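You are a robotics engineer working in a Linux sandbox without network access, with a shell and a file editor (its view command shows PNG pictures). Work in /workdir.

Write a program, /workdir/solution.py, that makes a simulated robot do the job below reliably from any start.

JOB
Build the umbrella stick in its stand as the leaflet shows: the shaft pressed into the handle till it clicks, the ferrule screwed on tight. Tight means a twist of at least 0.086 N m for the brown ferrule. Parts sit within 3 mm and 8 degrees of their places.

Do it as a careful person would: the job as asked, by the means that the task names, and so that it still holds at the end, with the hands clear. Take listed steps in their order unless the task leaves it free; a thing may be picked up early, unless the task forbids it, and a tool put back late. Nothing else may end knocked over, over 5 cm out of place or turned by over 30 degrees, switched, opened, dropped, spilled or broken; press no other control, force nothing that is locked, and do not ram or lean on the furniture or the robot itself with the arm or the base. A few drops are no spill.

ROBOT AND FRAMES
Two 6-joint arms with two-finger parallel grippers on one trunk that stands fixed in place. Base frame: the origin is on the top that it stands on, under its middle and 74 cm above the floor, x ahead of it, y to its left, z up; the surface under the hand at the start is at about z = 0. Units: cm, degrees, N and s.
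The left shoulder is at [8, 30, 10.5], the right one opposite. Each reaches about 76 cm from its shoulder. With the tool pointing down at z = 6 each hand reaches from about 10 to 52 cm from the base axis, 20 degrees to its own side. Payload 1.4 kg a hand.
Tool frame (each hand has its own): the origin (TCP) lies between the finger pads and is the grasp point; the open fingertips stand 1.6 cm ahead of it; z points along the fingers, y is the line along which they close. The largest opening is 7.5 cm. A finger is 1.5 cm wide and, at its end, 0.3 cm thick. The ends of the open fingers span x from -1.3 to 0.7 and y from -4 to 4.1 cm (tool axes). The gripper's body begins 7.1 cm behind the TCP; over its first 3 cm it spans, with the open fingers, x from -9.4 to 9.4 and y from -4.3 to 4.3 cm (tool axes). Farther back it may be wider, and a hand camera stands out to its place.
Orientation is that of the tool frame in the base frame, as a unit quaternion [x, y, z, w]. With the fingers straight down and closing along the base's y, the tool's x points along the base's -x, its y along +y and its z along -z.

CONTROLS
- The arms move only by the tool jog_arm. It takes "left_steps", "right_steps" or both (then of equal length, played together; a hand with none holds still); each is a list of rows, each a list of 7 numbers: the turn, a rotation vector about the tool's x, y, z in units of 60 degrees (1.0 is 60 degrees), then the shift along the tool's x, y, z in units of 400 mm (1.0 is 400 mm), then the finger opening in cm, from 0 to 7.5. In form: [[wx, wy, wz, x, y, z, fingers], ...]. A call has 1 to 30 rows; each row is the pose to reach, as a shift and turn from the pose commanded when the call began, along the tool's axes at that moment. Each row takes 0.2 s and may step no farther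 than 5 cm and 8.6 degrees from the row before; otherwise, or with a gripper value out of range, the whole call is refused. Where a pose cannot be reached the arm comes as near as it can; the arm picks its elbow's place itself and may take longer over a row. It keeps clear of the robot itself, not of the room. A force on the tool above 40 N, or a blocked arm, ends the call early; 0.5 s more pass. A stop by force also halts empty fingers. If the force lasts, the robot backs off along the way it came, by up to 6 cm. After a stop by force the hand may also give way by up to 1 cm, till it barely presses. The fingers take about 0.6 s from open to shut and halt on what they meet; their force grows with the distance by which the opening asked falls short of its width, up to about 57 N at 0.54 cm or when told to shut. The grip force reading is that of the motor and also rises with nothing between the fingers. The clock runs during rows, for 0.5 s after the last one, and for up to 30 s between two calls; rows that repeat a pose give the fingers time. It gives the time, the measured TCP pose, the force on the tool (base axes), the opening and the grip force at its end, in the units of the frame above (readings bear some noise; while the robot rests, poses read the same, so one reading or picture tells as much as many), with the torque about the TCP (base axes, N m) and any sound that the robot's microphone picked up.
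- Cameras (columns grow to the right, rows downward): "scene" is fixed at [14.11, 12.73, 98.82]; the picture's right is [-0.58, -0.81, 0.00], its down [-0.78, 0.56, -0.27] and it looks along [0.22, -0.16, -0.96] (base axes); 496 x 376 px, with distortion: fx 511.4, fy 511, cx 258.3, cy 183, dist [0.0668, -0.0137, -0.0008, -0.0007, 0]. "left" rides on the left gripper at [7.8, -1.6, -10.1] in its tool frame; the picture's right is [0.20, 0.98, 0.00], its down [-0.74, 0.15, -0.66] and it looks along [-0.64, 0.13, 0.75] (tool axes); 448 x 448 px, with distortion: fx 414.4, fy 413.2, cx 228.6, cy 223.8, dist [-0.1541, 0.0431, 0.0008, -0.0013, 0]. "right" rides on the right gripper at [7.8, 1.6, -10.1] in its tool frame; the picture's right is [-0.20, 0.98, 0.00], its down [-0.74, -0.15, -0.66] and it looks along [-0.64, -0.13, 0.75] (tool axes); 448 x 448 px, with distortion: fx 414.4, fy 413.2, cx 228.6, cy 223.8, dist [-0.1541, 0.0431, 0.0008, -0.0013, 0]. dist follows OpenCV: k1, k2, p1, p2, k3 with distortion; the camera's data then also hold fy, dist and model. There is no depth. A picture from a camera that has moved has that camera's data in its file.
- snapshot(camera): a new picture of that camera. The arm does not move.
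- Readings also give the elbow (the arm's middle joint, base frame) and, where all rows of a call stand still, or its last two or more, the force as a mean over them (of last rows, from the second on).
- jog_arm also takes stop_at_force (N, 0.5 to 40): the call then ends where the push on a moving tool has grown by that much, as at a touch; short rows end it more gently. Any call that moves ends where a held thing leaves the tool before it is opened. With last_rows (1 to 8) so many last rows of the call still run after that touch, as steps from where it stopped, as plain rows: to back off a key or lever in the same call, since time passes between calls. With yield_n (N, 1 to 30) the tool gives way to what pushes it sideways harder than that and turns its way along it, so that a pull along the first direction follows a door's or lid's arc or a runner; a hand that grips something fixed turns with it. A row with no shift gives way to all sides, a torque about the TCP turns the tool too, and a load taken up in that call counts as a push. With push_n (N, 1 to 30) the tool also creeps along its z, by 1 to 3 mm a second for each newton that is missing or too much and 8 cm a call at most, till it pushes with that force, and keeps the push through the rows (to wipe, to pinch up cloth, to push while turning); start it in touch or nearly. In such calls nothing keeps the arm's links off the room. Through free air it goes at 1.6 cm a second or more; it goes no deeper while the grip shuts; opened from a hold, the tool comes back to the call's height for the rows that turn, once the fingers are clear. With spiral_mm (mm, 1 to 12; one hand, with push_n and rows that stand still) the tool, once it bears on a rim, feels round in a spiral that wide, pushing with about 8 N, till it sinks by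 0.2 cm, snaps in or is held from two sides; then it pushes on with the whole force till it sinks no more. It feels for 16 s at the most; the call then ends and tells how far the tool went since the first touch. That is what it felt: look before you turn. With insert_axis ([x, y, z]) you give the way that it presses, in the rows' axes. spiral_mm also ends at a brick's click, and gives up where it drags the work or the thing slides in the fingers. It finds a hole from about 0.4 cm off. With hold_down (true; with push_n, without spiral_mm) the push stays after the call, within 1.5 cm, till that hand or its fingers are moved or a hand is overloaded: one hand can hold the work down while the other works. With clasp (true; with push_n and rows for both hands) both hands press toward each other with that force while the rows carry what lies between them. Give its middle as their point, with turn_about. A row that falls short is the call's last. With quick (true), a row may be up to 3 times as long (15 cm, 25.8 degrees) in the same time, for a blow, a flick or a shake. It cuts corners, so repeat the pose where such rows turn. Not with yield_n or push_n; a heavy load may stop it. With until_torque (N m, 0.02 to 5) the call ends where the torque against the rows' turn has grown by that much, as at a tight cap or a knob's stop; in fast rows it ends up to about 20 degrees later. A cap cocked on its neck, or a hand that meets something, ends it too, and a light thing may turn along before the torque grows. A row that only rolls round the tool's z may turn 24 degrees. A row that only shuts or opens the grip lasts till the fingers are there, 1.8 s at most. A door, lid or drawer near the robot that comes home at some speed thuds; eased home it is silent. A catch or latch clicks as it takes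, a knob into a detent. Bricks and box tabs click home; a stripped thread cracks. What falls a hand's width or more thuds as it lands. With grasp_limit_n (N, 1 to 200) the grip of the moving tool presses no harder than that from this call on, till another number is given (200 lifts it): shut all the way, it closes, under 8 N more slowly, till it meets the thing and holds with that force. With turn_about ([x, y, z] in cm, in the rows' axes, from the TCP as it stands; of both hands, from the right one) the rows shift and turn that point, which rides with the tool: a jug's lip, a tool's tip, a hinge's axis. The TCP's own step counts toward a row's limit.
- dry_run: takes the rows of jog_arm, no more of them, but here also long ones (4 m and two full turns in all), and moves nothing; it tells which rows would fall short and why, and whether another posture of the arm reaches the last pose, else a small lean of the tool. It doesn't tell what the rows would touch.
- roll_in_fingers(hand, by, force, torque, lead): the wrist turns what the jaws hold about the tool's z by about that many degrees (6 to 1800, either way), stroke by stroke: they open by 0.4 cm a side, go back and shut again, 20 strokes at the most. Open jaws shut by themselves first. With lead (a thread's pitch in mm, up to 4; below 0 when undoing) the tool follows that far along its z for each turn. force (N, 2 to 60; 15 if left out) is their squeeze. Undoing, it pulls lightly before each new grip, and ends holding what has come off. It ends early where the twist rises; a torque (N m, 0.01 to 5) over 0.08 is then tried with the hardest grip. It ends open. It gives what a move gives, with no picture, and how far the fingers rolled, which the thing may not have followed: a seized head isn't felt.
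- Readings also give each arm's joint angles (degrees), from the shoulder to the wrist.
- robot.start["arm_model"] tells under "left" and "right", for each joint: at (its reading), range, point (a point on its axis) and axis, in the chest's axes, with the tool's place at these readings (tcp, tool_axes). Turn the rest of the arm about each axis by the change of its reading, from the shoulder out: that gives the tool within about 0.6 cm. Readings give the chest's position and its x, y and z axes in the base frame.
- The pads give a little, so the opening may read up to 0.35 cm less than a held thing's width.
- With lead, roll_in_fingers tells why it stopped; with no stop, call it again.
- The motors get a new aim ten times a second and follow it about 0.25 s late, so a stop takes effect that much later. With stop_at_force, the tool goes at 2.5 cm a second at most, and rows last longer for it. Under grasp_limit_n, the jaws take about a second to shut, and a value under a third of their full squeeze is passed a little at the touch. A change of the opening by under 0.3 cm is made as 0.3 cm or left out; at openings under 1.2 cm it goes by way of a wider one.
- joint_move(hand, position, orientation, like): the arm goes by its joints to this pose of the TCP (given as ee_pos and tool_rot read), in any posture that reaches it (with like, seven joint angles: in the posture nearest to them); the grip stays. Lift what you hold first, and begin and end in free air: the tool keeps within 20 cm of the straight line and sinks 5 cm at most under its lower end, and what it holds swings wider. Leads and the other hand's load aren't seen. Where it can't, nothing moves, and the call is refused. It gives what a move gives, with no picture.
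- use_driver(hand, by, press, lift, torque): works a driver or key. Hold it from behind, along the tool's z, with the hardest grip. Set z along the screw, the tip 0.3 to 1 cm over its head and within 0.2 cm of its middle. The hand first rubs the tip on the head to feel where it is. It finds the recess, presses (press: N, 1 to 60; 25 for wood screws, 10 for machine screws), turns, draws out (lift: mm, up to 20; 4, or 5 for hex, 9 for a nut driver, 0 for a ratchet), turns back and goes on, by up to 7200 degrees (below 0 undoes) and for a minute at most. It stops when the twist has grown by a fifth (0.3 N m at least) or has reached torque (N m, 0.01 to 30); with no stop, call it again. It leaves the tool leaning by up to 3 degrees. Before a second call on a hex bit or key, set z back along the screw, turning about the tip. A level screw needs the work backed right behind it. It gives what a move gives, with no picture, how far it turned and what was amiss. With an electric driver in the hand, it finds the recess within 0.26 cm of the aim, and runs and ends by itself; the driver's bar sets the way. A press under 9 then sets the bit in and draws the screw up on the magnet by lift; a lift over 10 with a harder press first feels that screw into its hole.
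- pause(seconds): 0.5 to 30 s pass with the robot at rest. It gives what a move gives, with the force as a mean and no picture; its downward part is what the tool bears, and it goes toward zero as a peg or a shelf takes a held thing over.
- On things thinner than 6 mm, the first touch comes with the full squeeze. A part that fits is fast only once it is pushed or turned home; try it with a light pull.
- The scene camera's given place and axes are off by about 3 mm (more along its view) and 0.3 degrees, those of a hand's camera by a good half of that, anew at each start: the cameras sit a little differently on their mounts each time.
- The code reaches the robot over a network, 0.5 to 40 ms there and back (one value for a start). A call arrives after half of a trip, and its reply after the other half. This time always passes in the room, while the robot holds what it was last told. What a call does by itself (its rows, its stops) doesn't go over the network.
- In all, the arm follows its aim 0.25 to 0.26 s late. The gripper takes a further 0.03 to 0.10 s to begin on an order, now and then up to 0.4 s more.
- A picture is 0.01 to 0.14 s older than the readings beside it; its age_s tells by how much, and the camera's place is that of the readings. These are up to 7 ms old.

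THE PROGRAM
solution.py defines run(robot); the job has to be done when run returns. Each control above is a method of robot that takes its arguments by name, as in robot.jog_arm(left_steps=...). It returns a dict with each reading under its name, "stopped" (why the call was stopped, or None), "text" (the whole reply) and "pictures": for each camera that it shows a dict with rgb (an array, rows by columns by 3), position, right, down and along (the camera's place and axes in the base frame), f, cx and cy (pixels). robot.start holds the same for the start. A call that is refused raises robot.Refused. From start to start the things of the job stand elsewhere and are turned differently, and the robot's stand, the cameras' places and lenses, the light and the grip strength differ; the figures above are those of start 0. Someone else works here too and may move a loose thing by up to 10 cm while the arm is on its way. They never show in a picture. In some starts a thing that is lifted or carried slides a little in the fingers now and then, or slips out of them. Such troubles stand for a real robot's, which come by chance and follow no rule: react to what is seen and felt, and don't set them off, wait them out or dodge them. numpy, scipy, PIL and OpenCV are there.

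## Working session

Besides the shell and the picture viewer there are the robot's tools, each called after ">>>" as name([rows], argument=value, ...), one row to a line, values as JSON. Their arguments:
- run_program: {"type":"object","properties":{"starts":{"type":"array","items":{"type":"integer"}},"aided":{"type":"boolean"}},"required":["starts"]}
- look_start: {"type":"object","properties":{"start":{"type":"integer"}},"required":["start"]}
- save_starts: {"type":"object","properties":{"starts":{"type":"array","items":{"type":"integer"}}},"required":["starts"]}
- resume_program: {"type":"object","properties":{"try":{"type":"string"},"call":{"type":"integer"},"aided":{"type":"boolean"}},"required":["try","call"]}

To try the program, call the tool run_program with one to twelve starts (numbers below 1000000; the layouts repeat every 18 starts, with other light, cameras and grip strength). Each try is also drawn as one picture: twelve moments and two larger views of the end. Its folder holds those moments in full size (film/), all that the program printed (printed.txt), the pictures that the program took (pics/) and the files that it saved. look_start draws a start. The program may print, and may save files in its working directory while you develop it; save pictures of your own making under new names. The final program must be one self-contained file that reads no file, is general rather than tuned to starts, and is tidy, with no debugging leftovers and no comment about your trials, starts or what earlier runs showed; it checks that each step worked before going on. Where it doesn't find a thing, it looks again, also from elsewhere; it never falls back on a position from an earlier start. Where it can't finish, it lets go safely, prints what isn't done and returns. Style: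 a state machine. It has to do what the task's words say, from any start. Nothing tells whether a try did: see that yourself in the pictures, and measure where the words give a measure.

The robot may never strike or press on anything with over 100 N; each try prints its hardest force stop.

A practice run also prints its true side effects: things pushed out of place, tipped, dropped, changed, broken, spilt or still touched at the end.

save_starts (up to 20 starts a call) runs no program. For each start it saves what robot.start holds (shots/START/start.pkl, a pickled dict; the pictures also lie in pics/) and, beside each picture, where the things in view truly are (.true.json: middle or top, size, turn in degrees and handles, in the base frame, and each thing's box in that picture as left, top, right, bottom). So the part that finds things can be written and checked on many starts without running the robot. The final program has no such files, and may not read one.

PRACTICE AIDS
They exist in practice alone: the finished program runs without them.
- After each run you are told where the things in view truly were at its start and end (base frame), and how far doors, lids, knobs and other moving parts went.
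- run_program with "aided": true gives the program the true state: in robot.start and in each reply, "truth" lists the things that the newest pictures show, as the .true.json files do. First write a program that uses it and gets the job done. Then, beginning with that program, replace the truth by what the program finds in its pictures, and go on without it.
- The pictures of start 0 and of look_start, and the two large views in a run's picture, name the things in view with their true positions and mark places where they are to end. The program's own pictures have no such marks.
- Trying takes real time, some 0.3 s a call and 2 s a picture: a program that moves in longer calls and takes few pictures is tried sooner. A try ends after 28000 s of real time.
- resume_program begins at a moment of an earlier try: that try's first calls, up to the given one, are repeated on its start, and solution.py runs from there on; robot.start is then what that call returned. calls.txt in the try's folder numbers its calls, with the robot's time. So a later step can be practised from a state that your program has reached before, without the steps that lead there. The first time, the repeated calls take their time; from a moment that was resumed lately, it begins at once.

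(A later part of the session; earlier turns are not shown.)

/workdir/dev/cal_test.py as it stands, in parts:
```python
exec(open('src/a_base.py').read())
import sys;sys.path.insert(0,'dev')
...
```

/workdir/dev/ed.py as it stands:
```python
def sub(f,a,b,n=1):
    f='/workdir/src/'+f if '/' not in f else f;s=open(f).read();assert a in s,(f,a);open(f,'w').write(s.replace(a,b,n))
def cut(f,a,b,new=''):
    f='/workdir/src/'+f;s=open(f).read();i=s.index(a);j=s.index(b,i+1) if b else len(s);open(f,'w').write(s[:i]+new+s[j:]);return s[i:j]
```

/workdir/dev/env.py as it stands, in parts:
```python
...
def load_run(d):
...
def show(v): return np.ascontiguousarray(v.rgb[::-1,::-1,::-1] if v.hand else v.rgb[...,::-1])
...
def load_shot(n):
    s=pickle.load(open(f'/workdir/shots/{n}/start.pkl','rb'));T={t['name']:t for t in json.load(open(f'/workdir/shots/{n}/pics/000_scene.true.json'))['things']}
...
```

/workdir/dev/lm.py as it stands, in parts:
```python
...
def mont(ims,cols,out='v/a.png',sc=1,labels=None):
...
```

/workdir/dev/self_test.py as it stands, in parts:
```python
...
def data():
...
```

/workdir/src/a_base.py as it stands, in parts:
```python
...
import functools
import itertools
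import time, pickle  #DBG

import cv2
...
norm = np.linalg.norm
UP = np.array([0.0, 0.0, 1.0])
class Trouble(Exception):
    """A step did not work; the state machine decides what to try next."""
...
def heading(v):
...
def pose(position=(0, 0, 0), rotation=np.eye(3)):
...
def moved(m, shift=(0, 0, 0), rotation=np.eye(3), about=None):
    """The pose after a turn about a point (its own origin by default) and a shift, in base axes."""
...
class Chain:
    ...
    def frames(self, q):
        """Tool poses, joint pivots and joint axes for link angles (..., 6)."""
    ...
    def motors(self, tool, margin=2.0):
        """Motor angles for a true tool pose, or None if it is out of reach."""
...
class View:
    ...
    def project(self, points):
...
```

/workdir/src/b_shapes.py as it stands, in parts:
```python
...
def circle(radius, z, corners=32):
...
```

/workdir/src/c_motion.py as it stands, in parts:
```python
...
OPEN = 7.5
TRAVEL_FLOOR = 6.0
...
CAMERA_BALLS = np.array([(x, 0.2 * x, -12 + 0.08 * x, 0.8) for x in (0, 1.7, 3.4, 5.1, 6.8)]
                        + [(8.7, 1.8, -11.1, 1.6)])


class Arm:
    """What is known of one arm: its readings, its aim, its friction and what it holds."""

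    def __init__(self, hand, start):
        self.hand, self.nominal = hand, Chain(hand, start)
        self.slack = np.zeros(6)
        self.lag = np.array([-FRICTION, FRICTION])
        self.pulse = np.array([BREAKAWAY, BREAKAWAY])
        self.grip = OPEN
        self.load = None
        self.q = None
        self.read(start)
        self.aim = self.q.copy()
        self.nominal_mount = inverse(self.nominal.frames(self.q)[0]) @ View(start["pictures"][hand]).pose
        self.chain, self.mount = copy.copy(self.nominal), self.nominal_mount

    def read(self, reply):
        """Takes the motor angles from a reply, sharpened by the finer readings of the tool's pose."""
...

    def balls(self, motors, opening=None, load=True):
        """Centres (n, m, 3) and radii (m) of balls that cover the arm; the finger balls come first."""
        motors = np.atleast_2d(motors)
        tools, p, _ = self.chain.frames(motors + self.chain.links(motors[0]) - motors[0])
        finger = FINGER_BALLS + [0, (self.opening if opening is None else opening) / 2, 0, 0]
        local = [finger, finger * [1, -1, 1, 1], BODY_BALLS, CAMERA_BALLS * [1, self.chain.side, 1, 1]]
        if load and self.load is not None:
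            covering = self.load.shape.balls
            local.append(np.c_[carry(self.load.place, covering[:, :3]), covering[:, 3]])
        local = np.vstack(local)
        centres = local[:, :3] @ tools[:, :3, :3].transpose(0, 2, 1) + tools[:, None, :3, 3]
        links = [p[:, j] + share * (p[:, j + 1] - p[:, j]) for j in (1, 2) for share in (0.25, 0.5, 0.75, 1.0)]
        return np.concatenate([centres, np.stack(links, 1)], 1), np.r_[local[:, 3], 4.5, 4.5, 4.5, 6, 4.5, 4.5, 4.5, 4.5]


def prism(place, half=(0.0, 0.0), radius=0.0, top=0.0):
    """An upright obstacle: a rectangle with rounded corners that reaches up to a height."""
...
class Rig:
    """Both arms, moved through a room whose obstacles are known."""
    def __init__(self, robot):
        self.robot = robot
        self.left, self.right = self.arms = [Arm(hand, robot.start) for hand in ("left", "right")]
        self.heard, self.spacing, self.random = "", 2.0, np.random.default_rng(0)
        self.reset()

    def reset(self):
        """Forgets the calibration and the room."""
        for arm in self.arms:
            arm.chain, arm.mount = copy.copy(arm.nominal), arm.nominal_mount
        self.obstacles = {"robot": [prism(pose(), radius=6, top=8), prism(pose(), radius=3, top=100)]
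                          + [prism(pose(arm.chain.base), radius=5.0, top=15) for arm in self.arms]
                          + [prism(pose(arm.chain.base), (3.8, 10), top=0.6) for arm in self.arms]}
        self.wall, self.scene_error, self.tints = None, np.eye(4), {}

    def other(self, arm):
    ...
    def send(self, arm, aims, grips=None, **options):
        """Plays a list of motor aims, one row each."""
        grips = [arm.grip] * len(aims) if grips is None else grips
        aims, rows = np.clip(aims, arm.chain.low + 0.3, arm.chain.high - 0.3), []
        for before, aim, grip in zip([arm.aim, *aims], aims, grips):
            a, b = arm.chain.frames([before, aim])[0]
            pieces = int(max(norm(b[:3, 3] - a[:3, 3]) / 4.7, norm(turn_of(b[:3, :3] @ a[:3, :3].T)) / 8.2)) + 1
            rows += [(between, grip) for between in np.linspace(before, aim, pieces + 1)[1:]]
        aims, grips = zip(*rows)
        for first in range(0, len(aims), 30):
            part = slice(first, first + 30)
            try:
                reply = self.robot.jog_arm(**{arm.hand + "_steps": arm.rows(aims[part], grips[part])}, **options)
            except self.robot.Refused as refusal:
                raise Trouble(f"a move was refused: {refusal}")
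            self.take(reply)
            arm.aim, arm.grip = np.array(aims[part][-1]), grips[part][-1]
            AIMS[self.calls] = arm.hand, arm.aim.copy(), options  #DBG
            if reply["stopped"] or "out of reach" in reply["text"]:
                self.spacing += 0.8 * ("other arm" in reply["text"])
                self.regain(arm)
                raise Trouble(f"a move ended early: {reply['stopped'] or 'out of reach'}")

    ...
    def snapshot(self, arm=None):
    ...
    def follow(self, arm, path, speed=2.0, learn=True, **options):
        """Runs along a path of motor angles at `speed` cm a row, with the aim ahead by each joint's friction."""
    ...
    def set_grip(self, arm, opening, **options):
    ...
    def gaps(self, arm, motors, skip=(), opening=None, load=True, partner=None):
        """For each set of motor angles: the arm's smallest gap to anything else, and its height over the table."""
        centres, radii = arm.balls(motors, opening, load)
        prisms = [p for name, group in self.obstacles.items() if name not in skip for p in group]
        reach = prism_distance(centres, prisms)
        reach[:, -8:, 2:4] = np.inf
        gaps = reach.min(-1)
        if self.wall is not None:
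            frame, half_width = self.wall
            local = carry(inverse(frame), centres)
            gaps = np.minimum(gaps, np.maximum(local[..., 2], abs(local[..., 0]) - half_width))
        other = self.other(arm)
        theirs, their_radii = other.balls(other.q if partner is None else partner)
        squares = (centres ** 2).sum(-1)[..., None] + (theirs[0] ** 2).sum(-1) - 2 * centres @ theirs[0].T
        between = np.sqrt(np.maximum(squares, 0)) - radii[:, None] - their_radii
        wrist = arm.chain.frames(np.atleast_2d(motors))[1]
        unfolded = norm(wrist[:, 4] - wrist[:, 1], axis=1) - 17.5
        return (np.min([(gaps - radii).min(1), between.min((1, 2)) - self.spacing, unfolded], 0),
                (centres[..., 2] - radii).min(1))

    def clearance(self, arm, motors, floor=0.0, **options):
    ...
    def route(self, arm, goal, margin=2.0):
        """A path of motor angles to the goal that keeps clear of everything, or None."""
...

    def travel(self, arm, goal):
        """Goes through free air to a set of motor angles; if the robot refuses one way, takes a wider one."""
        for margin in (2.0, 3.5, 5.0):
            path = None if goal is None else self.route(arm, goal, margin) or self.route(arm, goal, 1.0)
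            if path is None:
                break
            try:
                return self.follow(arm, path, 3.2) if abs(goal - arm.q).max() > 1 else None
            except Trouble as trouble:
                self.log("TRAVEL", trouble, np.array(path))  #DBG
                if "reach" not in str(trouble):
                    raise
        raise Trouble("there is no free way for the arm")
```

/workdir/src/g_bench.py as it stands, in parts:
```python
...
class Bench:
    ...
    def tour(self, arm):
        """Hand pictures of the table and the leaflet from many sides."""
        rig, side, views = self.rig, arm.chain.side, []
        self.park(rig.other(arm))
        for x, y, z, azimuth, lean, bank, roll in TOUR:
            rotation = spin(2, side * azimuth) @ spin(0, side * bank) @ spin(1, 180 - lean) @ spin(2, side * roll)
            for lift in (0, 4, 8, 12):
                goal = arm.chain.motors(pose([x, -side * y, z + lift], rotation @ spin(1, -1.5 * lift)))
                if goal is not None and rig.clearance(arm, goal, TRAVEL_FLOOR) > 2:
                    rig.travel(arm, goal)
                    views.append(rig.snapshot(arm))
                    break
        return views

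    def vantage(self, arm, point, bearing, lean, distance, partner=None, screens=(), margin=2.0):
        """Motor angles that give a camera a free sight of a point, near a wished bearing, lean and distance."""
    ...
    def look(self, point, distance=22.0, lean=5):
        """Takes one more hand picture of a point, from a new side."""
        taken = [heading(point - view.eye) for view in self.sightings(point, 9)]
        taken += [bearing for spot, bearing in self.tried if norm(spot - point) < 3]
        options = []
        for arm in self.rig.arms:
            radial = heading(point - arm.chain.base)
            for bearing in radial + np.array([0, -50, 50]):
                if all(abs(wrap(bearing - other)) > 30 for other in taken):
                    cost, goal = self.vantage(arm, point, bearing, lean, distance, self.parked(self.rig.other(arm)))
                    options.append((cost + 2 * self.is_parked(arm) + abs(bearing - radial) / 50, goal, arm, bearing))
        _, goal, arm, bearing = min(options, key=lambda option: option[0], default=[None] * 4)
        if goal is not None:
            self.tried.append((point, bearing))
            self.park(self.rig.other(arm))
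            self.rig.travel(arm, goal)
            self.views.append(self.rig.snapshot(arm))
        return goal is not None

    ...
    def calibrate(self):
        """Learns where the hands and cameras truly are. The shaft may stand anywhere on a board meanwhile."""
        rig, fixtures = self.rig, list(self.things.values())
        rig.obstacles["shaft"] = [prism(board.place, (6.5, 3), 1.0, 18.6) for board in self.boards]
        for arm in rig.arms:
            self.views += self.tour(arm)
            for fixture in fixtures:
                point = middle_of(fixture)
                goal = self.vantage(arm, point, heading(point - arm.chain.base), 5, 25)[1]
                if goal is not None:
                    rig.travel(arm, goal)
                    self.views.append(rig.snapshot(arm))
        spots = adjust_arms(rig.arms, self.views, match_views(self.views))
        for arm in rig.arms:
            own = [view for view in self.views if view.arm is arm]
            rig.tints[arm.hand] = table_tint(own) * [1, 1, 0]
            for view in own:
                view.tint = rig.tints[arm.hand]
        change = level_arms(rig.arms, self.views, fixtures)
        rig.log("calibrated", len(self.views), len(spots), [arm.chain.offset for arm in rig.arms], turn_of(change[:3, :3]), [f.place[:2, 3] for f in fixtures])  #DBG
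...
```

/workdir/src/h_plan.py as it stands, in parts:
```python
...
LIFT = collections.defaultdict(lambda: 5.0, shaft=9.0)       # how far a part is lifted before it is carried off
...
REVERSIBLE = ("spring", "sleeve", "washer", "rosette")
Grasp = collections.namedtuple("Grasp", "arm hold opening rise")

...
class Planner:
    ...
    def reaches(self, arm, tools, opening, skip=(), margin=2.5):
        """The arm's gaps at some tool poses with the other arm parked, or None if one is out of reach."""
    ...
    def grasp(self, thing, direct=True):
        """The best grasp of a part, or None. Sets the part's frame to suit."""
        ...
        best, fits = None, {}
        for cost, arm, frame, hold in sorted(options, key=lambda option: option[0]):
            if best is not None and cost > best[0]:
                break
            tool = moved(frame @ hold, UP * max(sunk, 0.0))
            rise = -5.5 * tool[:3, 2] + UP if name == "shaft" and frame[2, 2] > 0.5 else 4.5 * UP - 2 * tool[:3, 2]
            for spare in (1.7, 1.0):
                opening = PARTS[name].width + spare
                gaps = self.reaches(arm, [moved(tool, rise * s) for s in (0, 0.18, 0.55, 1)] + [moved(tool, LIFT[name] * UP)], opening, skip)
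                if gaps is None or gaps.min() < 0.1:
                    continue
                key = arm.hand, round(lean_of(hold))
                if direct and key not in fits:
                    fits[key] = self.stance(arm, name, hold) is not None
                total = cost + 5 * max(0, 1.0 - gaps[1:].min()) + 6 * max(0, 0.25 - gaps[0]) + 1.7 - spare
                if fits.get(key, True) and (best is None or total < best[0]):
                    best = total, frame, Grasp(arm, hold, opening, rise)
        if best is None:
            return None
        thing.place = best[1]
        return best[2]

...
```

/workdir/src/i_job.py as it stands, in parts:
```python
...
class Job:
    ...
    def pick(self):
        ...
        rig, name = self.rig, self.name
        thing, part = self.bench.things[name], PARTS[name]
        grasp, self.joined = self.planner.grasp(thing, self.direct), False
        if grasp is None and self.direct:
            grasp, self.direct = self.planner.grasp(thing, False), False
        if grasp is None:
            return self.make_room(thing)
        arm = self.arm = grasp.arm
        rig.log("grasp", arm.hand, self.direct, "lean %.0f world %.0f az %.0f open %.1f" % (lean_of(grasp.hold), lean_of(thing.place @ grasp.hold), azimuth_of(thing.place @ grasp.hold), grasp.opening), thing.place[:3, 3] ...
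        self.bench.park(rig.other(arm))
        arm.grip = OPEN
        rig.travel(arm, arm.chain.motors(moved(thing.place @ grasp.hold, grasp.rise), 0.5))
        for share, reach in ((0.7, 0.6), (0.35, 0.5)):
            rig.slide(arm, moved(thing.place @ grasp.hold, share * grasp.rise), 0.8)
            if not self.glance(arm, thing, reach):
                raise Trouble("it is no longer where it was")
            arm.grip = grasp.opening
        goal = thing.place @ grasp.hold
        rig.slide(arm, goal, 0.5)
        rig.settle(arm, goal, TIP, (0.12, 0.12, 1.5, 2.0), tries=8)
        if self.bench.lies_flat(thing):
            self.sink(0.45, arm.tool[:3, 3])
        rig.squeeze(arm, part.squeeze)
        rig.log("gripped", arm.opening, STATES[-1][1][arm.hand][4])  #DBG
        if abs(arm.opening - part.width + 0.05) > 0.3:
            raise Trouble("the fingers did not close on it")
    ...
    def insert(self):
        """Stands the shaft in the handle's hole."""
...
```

```bash
cd /workdir; grep -h "REPLY" runs/022_start83/log.txt runs/022_start101/log.txt runs/022_start228/log.txt | grep -i "reach\|meet" | cut -c1-420 | head -12; cat dev/plan_test.py | head -40; cat dev/env.py | head -90
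```

```text
[63 134s] REPLY None ["left hand out of reach, approached as far as the arm can: row 13 (row 13: the arm would meet the robot's body; short by 0.5 cm and 1.0 degrees)"]
[65 136s] REPLY None ["left hand out of reach, approached as far as the arm can: row 2 (row 2: the arm would meet the robot's body; short by 0.7 cm and 2.0 degrees)"]
[67 137s] REPLY None ["left hand out of reach, approached as far as the arm can: row 1 (row 1: the arm would meet the robot's body; short by 0.4 cm and 1.0 degrees)"]
[158 337s] REPLY None ["left hand out of reach, approached as far as the arm can: row 13 (row 13: the arm would meet the robot's body; short by 0.3 cm and 1.0 degrees)"]
[160 339s] REPLY None ["left hand out of reach, approached as far as the arm can: row 2 (row 2: the arm would meet the robot's body; short by 0.3 cm and 1.0 degrees)"]
[162 340s] REPLY None ["left hand out of reach, approached as far as the arm can: row 1 (row 1: the arm would meet the robot's body; short by 0.6 cm and 1.0 degrees)"]
[252 537s] REPLY None ["left hand out of reach, approached as far as the arm can: row 14 (row 14: the arm would meet the robot's body; short by 0.7 cm and 2.0 degrees)"]
[254 539s] REPLY None ["left hand out of reach, approached as far as the arm can: row 2 (row 2: the arm would meet the robot's body; short by 0.5 cm and 2.0 degrees)"]
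[256 541s] REPLY None ["left hand out of reach, approached as far as the arm can: row 2 (row 2: the arm would meet the robot's body; short by 0.5 cm and 2.0 degrees)"]
[429 911s] REPLY None ["left hand out of reach, approached as far as the arm can: row 14 (row 14: the arm would meet the robot's body; short by 0.8 cm and 3.0 degrees)"]
[431 912s] REPLY None ["left hand out of reach, approached as far as the arm can: row 1 (row 1: the arm would meet the robot's body; short by 0.4 cm and 1.0 degrees)"]
[433 914s] REPLY None ["left hand out of reach, approached as far as the arm can: row 1 (row 1: the arm would meet the robot's body; short by 0.4 cm and 1.0 degrees)"]
exec(open('/workdir/dev/env.py').read())
def truth_bench(n):
    s,v,T=load_shot(n)
    class R: start=s
    rig=Rig(R);b=Bench(rig);rig.log=lambda *a:None;b.scenes=[v];v.balls=[b.covering(a) for a in rig.arms]
    c=lambda k:np.array(T[NAMES[k]]['centre'])
    v.tint=table_tint([v]);st=hunt(v,'stand',lambda p:(p[:,0]<48)&(abs(p[:,1])<12),lambda *a:0.,True,2)[0][1];b.note('stand',Thing('stand',pose(st.place[:3,3])))
    for k,p,q,ang in(('board 1','washer','cap',heading([13,6])),('board 2','shaft','rosette',0)):
        if NAMES[p] not in T or NAMES[q] not in T: return None
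        R_=spin(2,heading(c(p)-c(q))-ang);b.note(k,Thing('board',pose((c(p)-R_@[6.5,3,0])*[1,1,0],R_)))
    b.note('holder',Thing('holder',pose([*c('shaft')[:2],.9])))
    for k in PARTS:
        if NAMES[k] not in T: continue
        t=T[NAMES[k]];R_=spin(2,t['yaw'])@spin(0,t['tilt'])
        b.note(k,Thing(k,pose(c(k)-R_@SHAPES[k].middle,R_)))
    x=st.place[0,3]+25.6 if st.place[0,3]>32 else 57.5
    rig.wall=pose([60.6 if st.place[0,3]>32 else 55.6,0,13.3],np.c_[[0,-1,0],[.5,0,.866],[-.866,0,.5]]),26
    b.find_clutter();return rig,b
if __name__=='__main__':
  for n in (map(int,sys.argv[1:]) if sys.argv[1:] else range(18)):
    r=truth_bench(n)
    if r is None: print(n,'hidden');continue
    rig,b=r;P=Planner(rig,b);o=[];t0=time.time();done=[]
    for k in PARTS:
        if k in b.things:
            g=P.grasp(b.things[k]);room=0
            if g is None: g2=P.grasp(b.things[k],False);o.append('%s:%s'%(k.upper(),'aside%.1f'%room if g2 else 'NONE'))
            else: o.append('%s:%s%.0f/%.1f'%(k[:3],g.arm.hand[0],lean_of(g.hold),min(room,2)))
        b.forget(k);done.append(k);rig.obstacles['stick']=[p for m in done for p in footprint(Thing(m,b.things['stand'].place@pose(UP*PARTS[m].seat)))]
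    print(n,'%.0fs'%(time.time()-t0),*o)
import pickle,json,sys,os,glob,time
import numpy as np,cv2
sys.path.insert(0,'/workdir/dev')
from lm import mont
def source(names=None):
    fs=sorted(glob.glob('/workdir/src/*.py'))
    return [f for f in fs if 'y_debug' not in f and 'z_' not in f]
G=globals()
for f in source(): exec(compile(open(f).read(),f,'exec'),G)
Rig.log=lambda self,*a:print(*a)
Rig.note=lambda *a:None
Rig.keep=lambda *a:None
np.set_printoptions(precision=2,suppress=True,linewidth=170)
class FakeArm:
    def __init__(s,h): s.hand=h
ARMS={h:FakeArm(h) for h in('left','right')}
NAMES=dict(handle='square blue handle',cup='yellow tip cup',spring='buffer spring',runner='slim runner',sleeve='white stop sleeve',notch='top notch',washer='green felt washer',rosette='red rosette',cap='silver top cap',shaft='short shaft',ferrule='brown ferrule')
def true_thing(T,n):
    t=T[NAMES[n]];return Thing(n,pose([*t['centre'][:2],t['foot_top_z'][0]],spin(2,t['yaw'])))
def overlay(v,things,size=420,centre=None,half=None,screens=(),gam=.7,dots=True):
    C=[contour(v,t,[o for o in (*things,*screens) if o is not t],3.5) for t in things]
    px=v.project(carry(things[0].seen_at(v),things[0].shape.points))
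    c=(px.min(0)+px.max(0))/2 if centre is None else v.project(centre);h=half or max(np.ptp(px,axis=0).max()*.62,14);k=size/(2*h)*(-1 if v.hand else 1)
    M=np.array([[k,0,size/2-k*c[0]],[0,k,size/2-k*c[1]]]);im=cv2.warpAffine(np.ascontiguousarray(v.rgb[...,::-1]),M,(size,size),flags=cv2.INTER_CUBIC);im=(255*(im/255.)**gam).astype(np.uint8)
    if dots:
      for P,p,n,rim in C:
        for a,r in zip(p*k+M[:,2],rim): cv2.circle(im,tuple((a*16).astype(int)),16,(0,255,0) if r else (255,0,255),-1,cv2.LINE_AA,4)
    return im
def load_run(d):
    d=glob.glob(f'/workdir/runs/{d}*')[0] if not d.startswith('/') else d
    start,V,extra=pickle.load(open(d+'/views.pkl','rb'));out=[]
    for i,r in enumerate(V):
        v=View(dict(r['pic'],rgb=cv2.imdecode(r['jpg'],1)));v.given=v.pose.copy();v.pose=r['pose'].copy();v.tag=r['tag'];v.hand=r['hand'];v.arms=r['arms'];v.index=i;v.call=r['call'];v.rec=r
        v.tools={h:a['tool'].copy() for h,a in r['arms'].items()};v.openings={h:a['opening'] for h,a in r['arms'].items()};v.arm=ARMS.get(v.hand)
        if v.hand: v.opening=r['arms'][v.hand]['opening'];v.motors=r['arms'][v.hand]['q'];v.slack=r['arms'][v.hand]['slack']
        out.append(v)
    return start,out,extra
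def show(v): return np.ascontiguousarray(v.rgb[::-1,::-1,::-1] if v.hand else v.rgb[...,::-1])
def section(v,c,half=2.2,z0=-.5,z1=6,ppc=70,grid=True):
    """picture resampled on the vertical plane through c facing the camera"""
    c=np.array(c,float);d=unit(np.r_[(c-v.eye)[:2],0]);r=np.cross(d,UP)
    U,Z=np.meshgrid(np.arange(-half,half,1/ppc),np.arange(z1,z0,-1/ppc))
    P=np.r_[c[:2],0]+U[...,None]*r+Z[...,None]*UP;px=v.project(P).astype(np.float32)
    im=cv2.remap(v.rgb[...,::-1].copy(),px[...,0],px[...,1],cv2.INTER_LANCZOS4)
    im=(255*(im/255.)**.65).astype(np.uint8)
    if grid:
        for z in np.arange(np.ceil(z0*2)/2,z1,.5):
            y=int((z1-z)*ppc)
            for u in np.arange(np.ceil(-half*2)/2,half,.5): cv2.circle(im,(int((u+half)*ppc),y),1,(255,255,0),-1)
            if z%1==0: cv2.putText(im,'%d'%z,(0,y+4),0,.4,(255,255,0),1)
    return im
def recal(start,V,**kw):
    arms=[Arm(h,start) for h in('left','right')];A={a.hand:a for a in arms};C=[v for v in V if v.tag=='cal']
    for v in V:
        if v.hand:
            v.arm=A[v.hand]
            if v.arm.mount is None: v.arm.mount=v.arms[v.hand]['mount']
    return arms,C
def repose(arms,V):
    for v in V:
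        v.tools={a.hand:a.chain.frames(a.chain.links(v.arms[a.hand]['q'])+v.arms[a.hand]['slack'])[0] for a in arms}
        if v.hand: v.pose=v.tools[v.hand]@v.arm.mount
def procr(A,B):
    a,b=A.mean(0),B.mean(0);R=Rotation.align_vectors(B-b,A-a)[0].as_matrix();return pose(b-R@a,R)
def load_shot(n):
    s=pickle.load(open(f'/workdir/shots/{n}/start.pkl','rb'));T={t['name']:t for t in json.load(open(f'/workdir/shots/{n}/pics/000_scene.true.json'))['things']}
    v=View(s['pictures']['scene']);v.hand=None;arms=[Arm(h,s) for h in('left','right')];v.tools={a.hand:a.tool for a in arms};v.openings={a.hand:7.5 for a in arms}
    return s,v,T
SHOTS=sorted(int(d) for d in os.listdir('/workdir/shots'))
def prepared(d):
    s,V,T=load_run(d);T=T.get('T',T);arms,C=recal(s,V);fn=f'/tmp/{d}.pairs'
    if not os.path.exists(fn): pickle.dump(match_views(C),open(fn,'wb'))
    spots=adjust_arms(arms,C,pickle.load(open(fn,'rb')))
    for h in (None,'left','right'):
        t=table_tint([v for v in V if v.hand==h][:9])
        for v in V:
            if v.hand==h: v.tint=t*[1,1,h is None]
    ok=lambda p:(p[:,0]<50)&(abs(p[:,1])<32)
    fx=[hunt(V[0],'stand',ok,True,0,3)[0][1]]+[t for _,t in hunt(V[0],'board',ok,True,0,3)[:2]]
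    for t in fx: fit(V[:1],{t:[1,1,1e-3,1e-3,1e-3,5]})
    ch=level_arms(arms,C,fx);repose(arms,V)
    return s,V,T,arms,fx,ch,carry(ch,spots)
def trued(d):
    """run with views aligned to truth by the parts"""
    s,V,T=load_run(d);T=T.get('T',T);arms,C=recal(s,V);fn=f'/tmp/{d}.pairs'
    if not os.path.exists(fn): pickle.dump(match_views(C),open(fn,'wb'))
    adjust_arms(arms,C,pickle.load(open(fn,'rb')));repose(arms,V)
    for h in (None,'left','right'):
        t=table_tint([v for v in V if v.hand==h][:9])
        for v in V:
```

```bash
cd /workdir; grep -l "other arm" runs/*/log.txt | head -20; grep -h "other arm" runs/01[6-9]*/log.txt runs/02*/log.txt | cut -c1-260 | head -12; echo; grep -c "out of reach" runs/01[6-9]*/log.txt runs/02*/log.txt | grep -v ":0" | head -20; cat dev/ed.py
```

```text
runs/009_start2/log.txt
runs/016_start5/log.txt
runs/022_start101/log.txt
runs/022_start83/log.txt
[110 236s] REPLY None ['left hand out of reach, approached as far as the arm can: row 3 (row 3: the arm would meet the other arm; short by 0.4 cm and 0.0 degrees)']
[77 176s] REPLY None ['right hand out of reach, approached as far as the arm can: row 5 (row 5: the arm would meet the other arm; short by 0.6 cm and 1.0 degrees)']
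[648 1398s] REPLY None ['right hand out of reach, approached as far as the arm can: row 2 (row 2: the arm would meet the other arm; short by 0.6 cm and 1.0 degrees)']
[670 1441s] REPLY None ['right hand out of reach, approached as far as the arm can: row 3 (row 3: the arm would meet the other arm; short by 0.8 cm and 1.0 degrees)']

runs/016_start14/log.txt:2
runs/016_start5/log.txt:3
runs/017_start22/log.txt:2
runs/017_start25/log.txt:8
runs/018_start57/log.txt:2
runs/022_start101/log.txt:38
runs/022_start228/log.txt:12
runs/022_start83/log.txt:78
def sub(f,a,b,n=1):
    f='/workdir/src/'+f if '/' not in f else f;s=open(f).read();assert a in s,(f,a);open(f,'w').write(s.replace(a,b,n))
def cut(f,a,b,new=''):
    f='/workdir/src/'+f;s=open(f).read();i=s.index(a);j=s.index(b,i+1) if b else len(s);open(f,'w').write(s[:i]+new+s[j:]);return s[i:j]
```

```bash
cd /workdir; cat > /tmp/e1.py <<'EOF'
import sys;sys.path.insert(0,'/workdir/dev')
from ed import *
sub('c_motion.py','''        self.obstacles = {"robot": [prism(pose(), radius=6, top=8), prism(pose(), radius=3, top=100)]
                          + [prism(pose(arm.chain.base), radius=5.0, top=15) for arm in self.arms]
                          + [prism(pose(arm.chain.base), (3.8, 10), top=0.6) for arm in self.arms]}
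''','''        bases = [prism(pose(arm.chain.base), (0, half), radius, top) for arm in self.arms for half, radius, top in ARM_BASE]
        self.obstacles = {"robot": bases + [prism(pose([x, 0, 0]), radius=radius, top=top) for x, radius, top in TRUNK]}
''')
sub('c_motion.py','''                        + [(8.7, 1.8, -11.1, 1.6)])
''','''                        + [(8.7, 1.8, -11.1, 1.6)])
ARM_BASE = [(0.0, 5.6, 15.5), (7.1, 4.7, 7.7)]                  # half length, radius, top
TRUNK = [(0, 5.6, 5.5), (0, 3.4, 15), (-3, 3.4, 100)]           # x, radius, top
SPACING = 2.0                                                   # kept between the arms
''')
sub('c_motion.py','''        self.heard, self.spacing, self.random = "", 2.0, np.random.default_rng(0)''','''        self.heard, self.random = "", np.random.default_rng(0)''')
sub('c_motion.py','''        self.load = None
        self.q = None
''','''        self.load, self.refused = None, []
        self.q = None
''')
sub('c_motion.py','''                self.spacing += 0.8 * ("other arm" in reply["text"])
''','''                arm.refused += [aims[part][int(row) - 1] for row in re.findall(r"\\(row (\\d+):", reply["text"])]
''')
sub('c_motion.py','''        reach[:, -8:, 2:4] = np.inf
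''','''        reach[:, -8:, :4] = np.inf
''')
sub('c_motion.py','''        wrist = arm.chain.frames(np.atleast_2d(motors))[1]
        unfolded = norm(wrist[:, 4] - wrist[:, 1], axis=1) - 17.5
        return (np.min([(gaps - radii).min(1), between.min((1, 2)) - self.spacing, unfolded], 0),
                (centres[..., 2] - radii).min(1))
''','''        own = np.concatenate([arm.chain.frames(motors)[1][:, :2].mean(1, keepdims=True), centres[:, -8:-5]], 1)
        folded = norm(centres[:, :-8, None] - own[:, None], axis=-1) - radii[:-8, None] - (6.0, 5.4, 5.4, 5.4)
        refused = [abs(motors - q).max(1) / 4 - 2 for q in arm.refused]
        return (np.min([(gaps - radii).min(1), between.min((1, 2)) - SPACING, folded.min((1, 2)), *refused], 0),
                (centres[..., 2] - radii).min(1))
''')
sub('c_motion.py','''        centres, radii = arm.balls(motors, opening, load)
        prisms''','''        motors = np.atleast_2d(motors)
        centres, radii = arm.balls(motors, opening, load)
        prisms''')
sub('a_base.py','import itertools\n','import itertools\nimport re\n')
EOF
python /tmp/e1.py; cat > dev/self_test2.py <<'EOF'
import os
exec(open('/workdir/dev/self_test.py').read().split("if __name__")[0])
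os.environ['PR']='024';D=data()
for d in D: d['op']=7.5
os.environ['PR']='025';D+=data()
class R: start=D[0]['s']
rig=Rig(R);A={a.hand:a for a in rig.arms}
for kind in range(3):
  for why in('body','other'):
    g=[rig.gaps(A[d['hand']],d['aims'][d['row']]*.25+.75*d['aims'][d['row']-1],opening=d['op'],partner=d['oq'])[0][0] for d in D if d['kind']==kind and d['row'] and d['row']>12 and why in d['why']]
    if g: print(kind,why,len(g),np.percentile(g,[0,5,25,50,75,95,99,100]))
  g=[rig.gaps(A[d['hand']],d['aims'][-1],opening=d['op'],partner=d['oq'])[0][0] for d in D if d['kind']==kind and 'every' in d['why']]
  print(kind,'free',len(g),np.percentile(g,[0,5,25,50,75,95,100]))
EOF
OMP_NUM_THREADS=1 python dev/self_test2.py | head -20
```

```text
0 body 1066 [-2.75 -1.95 -1.36 -0.96 -0.66 -0.36 -0.15  0.17]
0 free 329 [-3.02 -1.34 -0.78 -0.26  0.88  2.99  4.33]
1 body 447 [-4.77 -2.42 -1.56 -0.8  -0.51 -0.02  0.34  1.06]
1 free 859 [-3.88 -2.1  -0.8   0.01  0.93  2.21  3.02]
2 body 341 [-3.01 -1.82 -1.11 -0.75 -0.41  0.04  0.27  0.49]
2 other 493 [-3.4  -2.8  -1.93 -0.89  0.    0.73  0.93  3.13]
2 free 457 [-2.96 -2.44 -1.45 -0.69 -0.04  0.64  3.01]
```

```bash
cd /workdir; cat > /tmp/e1.py <<'EOF'
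import sys;sys.path.insert(0,'/workdir/dev')
from ed import *
sub('c_motion.py','''        bases = [prism(pose(arm.chain.base), (0, half), radius, top) for arm in self.arms for half, radius, top in ARM_BASE]
''','''        bases = [prism(pose(arm.chain.base), (0, 7.1), 4.8, 7.8) for arm in self.arms]
''')
sub('c_motion.py','''ARM_BASE = [(0.0, 5.6, 15.5), (7.1, 4.7, 7.7)]                  # half length, radius, top
''','')
sub('c_motion.py','''        reach[:, -8:, :4] = np.inf
''','''        reach[:, -8:, :2] = np.inf
''')
cut('c_motion.py','        other = self.other(arm)\n        theirs','        refused = [','''        other = self.other(arm)
        partner = other.q if partner is None else partner
        theirs, their_radii = other.balls(partner)
        theirs, their_radii = np.vstack([theirs[0], other.shoulder(partner)]), np.r_[their_radii + SPACING, 6.2]
        squares = (centres ** 2).sum(-1)[..., None] + (theirs ** 2).sum(-1) - 2 * centres @ theirs.T
        between = np.sqrt(np.maximum(squares, 0)) - radii[:, None] - their_radii
        own = np.concatenate([arm.shoulder(motors)[:, None], centres[:, -8:-5]], 1)
        folded = norm(centres[:, :-8, None] - own[:, None], axis=-1) - radii[:-8, None] - (6.1, 5.5, 5.5, 5.5)
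''')
sub('c_motion.py','between.min((1, 2)) - SPACING','between.min((1, 2))')
sub('c_motion.py','''    def balls(self, motors, opening=None, load=True):''','''    def shoulder(self, motors):
        return self.chain.frames(motors)[1][..., :2, :].mean(-2)

    def balls(self, motors, opening=None, load=True):''')
EOF
python /tmp/e1.py; OMP_NUM_THREADS=1 python dev/self_test2.py | head -20
```

```text
0 body 1066 [-2.85 -2.02 -1.41 -1.03 -0.73 -0.44 -0.24  0.07]
0 free 329 [-3.12 -1.36 -0.67 -0.14  0.83  2.95  4.22]
1 body 447 [-4.77 -2.43 -1.56 -0.8  -0.51 -0.03  0.34  1.06]
1 free 859 [-3.88 -2.1  -0.8   0.01  0.93  2.21  3.02]
2 body 341 [-3.11 -1.91 -1.18 -0.85 -0.51 -0.06  0.17  0.39]
2 other 493 [-3.4  -2.8  -1.92 -1.06 -0.47  0.11  0.59  3.13]
2 free 457 [-2.96 -2.44 -1.47 -0.75 -0.05  0.64  3.01]
```

```bash
cd /workdir; cat > /tmp/e1.py <<'EOF'
import sys;sys.path.insert(0,'/workdir/dev')
from ed import *
sub('c_motion.py','(self.opening if opening is None else opening) / 2','(opening or max(self.opening, self.grip)) / 2')
cut('c_motion.py','    def travel(self, arm, goal):',None,'''    def go(self, arm, goal):
        """Goes through free air to a set of motor angles, by a wider way if the robot refuses one. Returns whether it did."""
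        for margin in (2.0, 3.5, 5.0):
            path = None if goal is None else self.route(arm, goal, margin) or self.route(arm, goal, 1.0)
            if path is None:
                break
            try:
                if abs(goal - arm.q).max() > 1:
                    self.follow(arm, path, 3.2)
                return True
            except Trouble as trouble:
                self.log("TRAVEL", trouble, np.array(path))  #DBG
                if "reach" not in str(trouble):
                    raise
        return False

    def travel(self, arm, goal):
        if not self.go(arm, goal):
            raise Trouble("there is no free way for the arm")
''')
sub('g_bench.py','''                if goal is not None and rig.clearance(arm, goal, TRAVEL_FLOOR) > 2:
                    rig.travel(arm, goal)
''','''                if goal is not None and rig.clearance(arm, goal, TRAVEL_FLOOR) > 2 and rig.go(arm, goal):
''')
sub('g_bench.py','''            self.rig.travel(arm, goal)
            self.views.append(self.rig.snapshot(arm))
        return goal is not None''','''            if self.rig.go(arm, goal):
                self.views.append(self.rig.snapshot(arm))
        return goal is not None''')
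sub('g_bench.py','''                goal = self.vantage(arm, point, heading(point - arm.chain.base), 5, 25)[1]
                if goal is not None:
                    rig.travel(arm, goal)
''','''                if rig.go(arm, self.vantage(arm, point, heading(point - arm.chain.base), 5, 25)[1]):
''')
sub('h_plan.py','"arm hold opening rise")','"arm hold opening rise approach")')
sub('h_plan.py','''                gaps = self.reaches(arm, [moved(tool, rise * s) for s in (0, 0.18, 0.55, 1)] + [moved(tool, LIFT[name] * UP)], opening, skip)
''','''                tools = [moved(tool, rise * share) for share in (0, 0.18, 0.55, 1)] + [moved(tool, LIFT[name] * UP)]
                gaps = self.reaches(arm, tools, opening, skip)
''')
sub('h_plan.py','''                    best = total, frame, Grasp(arm, hold, opening, rise)
''','''                    roomy = self.reaches(arm, tools[2:4], OPEN, skip).min() > 0.3
                    best = total, frame, Grasp(arm, hold, opening, rise, OPEN if roomy else opening)
''')
sub('i_job.py','''        arm.grip = OPEN
        rig.travel(arm, arm.chain.motors(moved(thing.place @ grasp.hold, grasp.rise), 0.5))''','''        rig.set_grip(arm, grasp.approach)
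        rig.travel(arm, arm.chain.motors(moved(thing.place @ grasp.hold, grasp.rise), 0.5))''')
sub('i_job.py','''            arm.grip = grasp.opening
''','''            if arm.grip > grasp.opening:
                rig.set_grip(arm, grasp.opening)
''')
sub('i_job.py','"lean %.0f world %.0f az %.0f open %.1f" % (','grasp.approach, "lean %.0f world %.0f az %.0f open %.1f" % (')
EOF
python /tmp/e1.py; sed -n 90,140p dev/env.py; cat dev/lm.py | head -30; cat dev/lg.sh; bash dev/lg.sh 022_start95 "TROUBLE\|hints\|== " 60 | cut -c1-200 | tail -45
```

```text
        for v in V:
            if v.hand==h: v.tint=t*[1,1,h is None]
    P=[];Q=[]
    for n in('handle','cup','washer','rosette','cap','sleeve','ferrule'):
        t=true_thing(T,n);p0=t.place[:3,3].copy();U=[v for v in V if v.hand and norm(v.eye-p0)<38]
        sc,U=locate(U,t,(1.3,1.3,1.3))
        if len(U)>2 and sc>.4: fit(U,{t:[1,1,1,.01,.01,5]});P.append(t.place[:3,3]);Q.append(p0)
    M=procr(np.array(P),np.array(Q))
    for a in arms: a.chain.base,a.chain.footing=carry(M,a.chain.base),M[:3,:3]
    repose(arms,V);return s,V,T,arms,M
def top(v,c,z,half,ppc,yaw=0,stepg=1):
    X,Y=np.meshgrid(np.arange(half,-half,-1/ppc),np.arange(half,-half,-1/ppc),indexing='ij');P=np.stack([X,Y,0*X+z],-1)@spin(2,yaw).T+[c[0],c[1],0];px=v.project(P).astype(np.float32)
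    im=cv2.remap(v.rgb[...,::-1].copy(),px[...,0],px[...,1],cv2.INTER_CUBIC)
    for x in np.arange(-int(half),half,stepg):
        for y in np.arange(-int(half),half,stepg): cv2.circle(im,(int((half-y)*ppc),int((half-x)*ppc)),2 if x==y==0 else 1,(0,0,255),-1)
    return im
def load_survey(d):
    s,V,X=load_run(d)
    for i,(p,t,tint) in X.get('poses',{}).items(): V[i].pose,V[i].tools,V[i].tint=p,t,tint
    class R: start=s
    rig=Rig(R);b=Bench(rig);rig.wall=X.get('wall')
    for k,(n,p) in X.get('things',{}).items(): b.note(k,Thing(n,p))
    b.views=[v for v in V if v.hand];b.scenes=[v for v in V if not v.hand]
    for v in b.scenes:
        for a in rig.arms: a.q=v.arms[a.hand]['q']
        v.balls=[b.covering(a,a.q) for a in rig.arms]
    return b,V,X

def resurvey(d):
    """offline: calibration and finding on the stored pictures"""
    s,V,X=load_run(d)
    class R: start=s
    rig=Rig(R);b=Bench(rig);A={a.hand:a for a in rig.arms};b.scenes=[v for v in V if not v.hand and v.tag=='']
    for v in b.scenes:
        v.pose=v.given
        for a in rig.arms: a.q=v.arms[a.hand]['q']
        v.balls=[b.covering(a,a.q) for a in rig.arms]
    H=[v for v in V if v.hand and v.tag in('cal','look')]
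    for v in H: v.arm=A[v.hand]
    b.find_fixtures();b.views=[v for v in H if v.tag=='cal'];b.park=lambda *a:None;b.vantage=lambda *a,**k:(0,None);b.look=lambda *a,**k:False
    G['calibration_tour']=lambda *a:[];b.calibrate();later=[v for v in H if v.tag!='cal'];repose(rig.arms,later)
    for v in later: v.tint=rig.tints[v.hand]
    b.views+=later;return b,V,X
def report(b,T):
    N=[n for n in NAMES if n in b.things and NAMES[n] in T];P=np.array([T[NAMES[n]]['centre'] for n in N]);Q=np.array([middle_of(b.things[n]) for n in N]);g=norm(P-Q,axis=1)<3.5
    M=procr(Q[g],P[g]);print('RESULT frame',turn_of(M[:3,:3]),*['%s %s %d/%d'%(n[:4],(10*(carry(M,q)-p)).round().astype(int),angle_between(b.things[n].place[:3,2],UP),T[NAMES[n]]['tilt']) for n,p,q in zip(N,P,Q)],'MISSING',[n for n in NAMES if n not in b.things])
class _U(pickle.Unpickler):
    def find_class(s,m,n): return G[n] if n in G and m.split('.')[0] not in('numpy','collections','builtins','copyreg') else super().find_class(m,n)
def load_job(d,pat='PICK_handle'):
    """job at a checkpoint, with the survey's pictures posed as the run had them"""
    s,V,X=load_run(d);f=sorted(glob.glob(glob.glob(f'/workdir/runs/{d}*')[0]+f'/ck_*{pat}*'))[0];job=_U(open(f,'rb')).load()[0];rig,b=job.rig,job.bench;A={a.hand:a for a in rig.arms}
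import pickle,cv2,numpy as np
def load(d): return pickle.load(open(d+'/log.pkl','rb'))
def up(p): return np.ascontiguousarray(p['rgb'][::-1,::-1,::-1])
def mont(ims,cols,out='v/a.png',sc=1,labels=None):
    ims=[cv2.resize(i,None,fx=sc,fy=sc,interpolation=cv2.INTER_CUBIC if sc>1 else cv2.INTER_AREA) if sc!=1 else i.copy() for i in ims]
    if labels is not None:
        for i,l in zip(ims,labels): cv2.putText(i,str(l),(3,14),0,0.45,(0,0,0),3);cv2.putText(i,str(l),(3,14),0,0.45,(0,255,255),1)
    h=max(i.shape[0] for i in ims);w=max(i.shape[1] for i in ims)
    ims=[cv2.copyMakeBorder(i,0,h-i.shape[0],0,w-i.shape[1],0) for i in ims]
    while len(ims)%cols: ims.append(np.zeros_like(ims[0]))
    cv2.imwrite(out,np.vstack([np.hstack(ims[i:i+cols]) for i in range(0,len(ims),cols)]))
#!/bin/bash
# lg.sh RUN [from-pattern] [n] : compact log
d=$(ls -d /workdir/runs/$1* | head -1)
cut -c1-250 $d/log.txt | grep -v -e hints -e verify | sed -n "/${2:-WAKE}/,\$p" | head -${3:-80} | sed -e 's/  */ /g' -e 's/\[ /[/g' -e 's/ \]/]/g'
[99 223s] == SEAT handle
[103 234s] measure 3 [0.67 0.65 0.59] held [-0.12 0.07 0.02] -0.4 target [0.24 -0.06 -0.13] [0.2 -0.1] rel [-0.22 -0.09 5.4] tilt 0.2 <34.8 4.4 8.1 t0 y-91>
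[106 236s] measure 4 [0.68 0.68 0.58] held [0.02 -0. -0.02] -0.1 target [-0.07 0.05 -0.03] [-0.6 -0.2] rel [-0.11 -0.07 4.14] tilt 0.9 <34.9 4.4 6.8 t1 y-90>
[106 236s] settle 0 2.2
[109 238s] measure 5 [0.75 0.7 0.63] held [-0. 0. 0.] -0.0 target [0.03 -0.03 0.03] [-0.7 -0.2] rel [-0.02 -0. 3.65] tilt 0.7 <34.9 4.5 6.3 t0 y-90>
[110 240s] sank 1.25 dq [0.09 1.62 0.04 -0.16 -0.06 -0.01] [-1.6 1.2 0.3]
[112 240s] measure 6 [0.76 0.69 0.65] held [0.1 -0.03 -0.1] 0.4 target [-0.09 -0.01 0.04] [-0.5 -0.1] rel [-0.17 0.1 2.61] tilt 2.1 <34.9 4.5 5.4 t2 y-90>
[112 240s] enter 0 depth 0.64 beside 0.20
[113 244s] lowered 0.91 for 0.85 [0. -0.04]
[115 248s] == CHECK handle
[117 248s] on stand 0.8 [0.64 0.56] 7 <35.0 4.5 3.6 t0 y-90> <35.0 4.5 3.6 t0 y-90>
[117 248s] == NEXT handle
[117 248s] == PICK shaft
[117 248s] grasp right True lean 57 world 57 az 60 open 2.5 [36.17 20.78 0.9]
[121 259s] glance 8 0.54 [-0.05 0.05 -0.27] [-0. -0. -1.12] <37.0 21.2 9.7 t0 y-95>
[123 261s] glance 9 0.52 [0.04 -0.06 0.15] [-0. -0. -1.96] <37.0 21.2 9.7 t0 y-95>
[129 269s] gripped 0.66 50.5
[131 274s] lifted 10 0.66 0.58 <37.1 21.1 17.2 t2 y-95>
[131 274s] == INSERT shaft
[135 282s] measure 11 [0.72 0.73 0.67] held [-0.12 -0.07 -0.02] -0.1 target [0.12 -0.15 -0.01] [-0. 0.] rel [-0.04 0.14 10.61] tilt 0.4 <35.2 4.5 19.3 t1 y-101>
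[138 285s] measure 12 [0.79 0.75 0.69] held [-0.02 -0. 0.01] -0.1 target [0.03 -0.04 -0.05] [-0.1 0.2] rel [-0.17 0.02 9.3] tilt 0.3 <35.1 4.4 18.0 t1 y-101>
[141 288s] measure 13 [0.8 0.73 0.67] held [-0.02 -0.02 0.11] -0.6 target [0.01 0.28 0.03] [-0.1 0.1] rel [0.03 -0.2 6.74] tilt 0.6 <35.1 4.4 15.4 t1 y-100>
[141 288s] settle 0 3.5
[144 289s] measure 14 [0.78 0.72 0.66] held [0.01 0.01 -0.05] 0.2 target [-0.04 -0.01 0.07] [-0.3 0.1] rel [0.01 -0.01 6.85] tilt 0.4 <35.1 4.5 15.6 t0 y-100>
[145 291s] sank 1.3 dq [-0.02 2.14 0.08 -0.1 -0.12 0.11] [-2.1 -1.9 0.2]
[147 291s] measure 15 [0.76 0.7 0.66] held [-0.13 -0.02 0.12] -0.5 target [0.03 -0. -0.08] [-0.8 -0.7] rel [-0.01 -0.01 5.34] tilt 2.2 <35.2 4.7 14.0 t2 y-100>
[147 291s] enter 0 depth 1.06 beside 0.02
[148 294s] lowered 3.97 for 3.93 [0.07 0.02]
[149 295s] == PRESS shaft
[158 317s] settle 5 2.6
[161 320s] press 6.0 0.93 [-3.7 -5.2 -3.4]
[162 321s] press 9.6 1.25 [0.9 -0.7 4.]
[170 331s] settle 5 2.2
[173 334s] press 6.0 0.06 [-2.3 -2.4 1.5]
[174 336s] press 10.8 0.18 [0.2 1.6 11.1]
[175 337s] REPLY None ['heard: snap']
[175 337s] press 15.6 0.46 [2.4 1.5 16.8]
[181 352s] == CHECK shaft
[183 352s] on stand 3.83 [0.62 0.54] 16 <35.0 4.5 12.6 t0 y-90> <35.0 4.5 3.6 t0 y-89>
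[183 352s] == NEXT shaft
[183 352s] == PICK cup
[183 352s] grasp right True lean 38 world 38 az 130 open 5.5 [8.95 -4.01 0.01]
[187 364s] glance 17 0.0 [-0.36 -0.06 0.27] [0. 0. 0.19] <2.7 -8.2 0.9 t0 y-59>
[187 364s] TROUBLE it is no longer where it was 
[187 364s] == RECOVER cup
```

```bash
cd /workdir; sed -n 140,150p dev/env.py; cat > /tmp/t1.py <<'EOF'
exec(open('/workdir/dev/env.py').read())
s,V,X=load_run('022_start95')
S=[v for v in V if not v.hand];print([(v.index,v.tag) for v in S])
ims=[]
for v in [S[-1]]+[load_shot(n)[1] for n in (12,5,11)]:
    im=show(v).copy()
    for x in range(-10,70,10):
        for y in range(-50,60,10):
            p=v.project(np.array([x,y,0.]));cv2.circle(im,tuple(p.astype(int)),2,(0,0,255) if x else (255,0,0),-1)
    ims.append(im)
mont(ims,2,sc=1.4)
EOF
python /tmp/t1.py
```

```text
    s,V,X=load_run(d);f=sorted(glob.glob(glob.glob(f'/workdir/runs/{d}*')[0]+f'/ck_*{pat}*'))[0];job=_U(open(f,'rb')).load()[0];rig,b=job.rig,job.bench;A={a.hand:a for a in rig.arms}
    W=[v for v in V if v.call<=rig.calls]
    for v in W:
        v.arm=A.get(v.hand);v.tint=rig.tints[v.hand or 'scene']
    repose(rig.arms,W);b.views=[v for v in W if v.hand];b.scenes=[v for v in W if not v.hand];q=[a.q for a in rig.arms]
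    for v in b.scenes:
        v.pose=rig.scene_error@v.given
        for a in rig.arms: a.q=v.arms[a.hand]['q']
        v.balls=[b.covering(a,a.q) for a in rig.arms]
    for a,x in zip(rig.arms,q): a.q=x
    for t in b.things.values(): t.shape=SHAPES[t.name]
[(0, 'WAKE None'), (1, 'WAKE None'), (68, 'FIND cup'), (88, 'FIND cup'), (108, 'FIND cup'), (128, 'FIND cup'), (149, 'FIND cup'), (169, 'FIND cup')]
```

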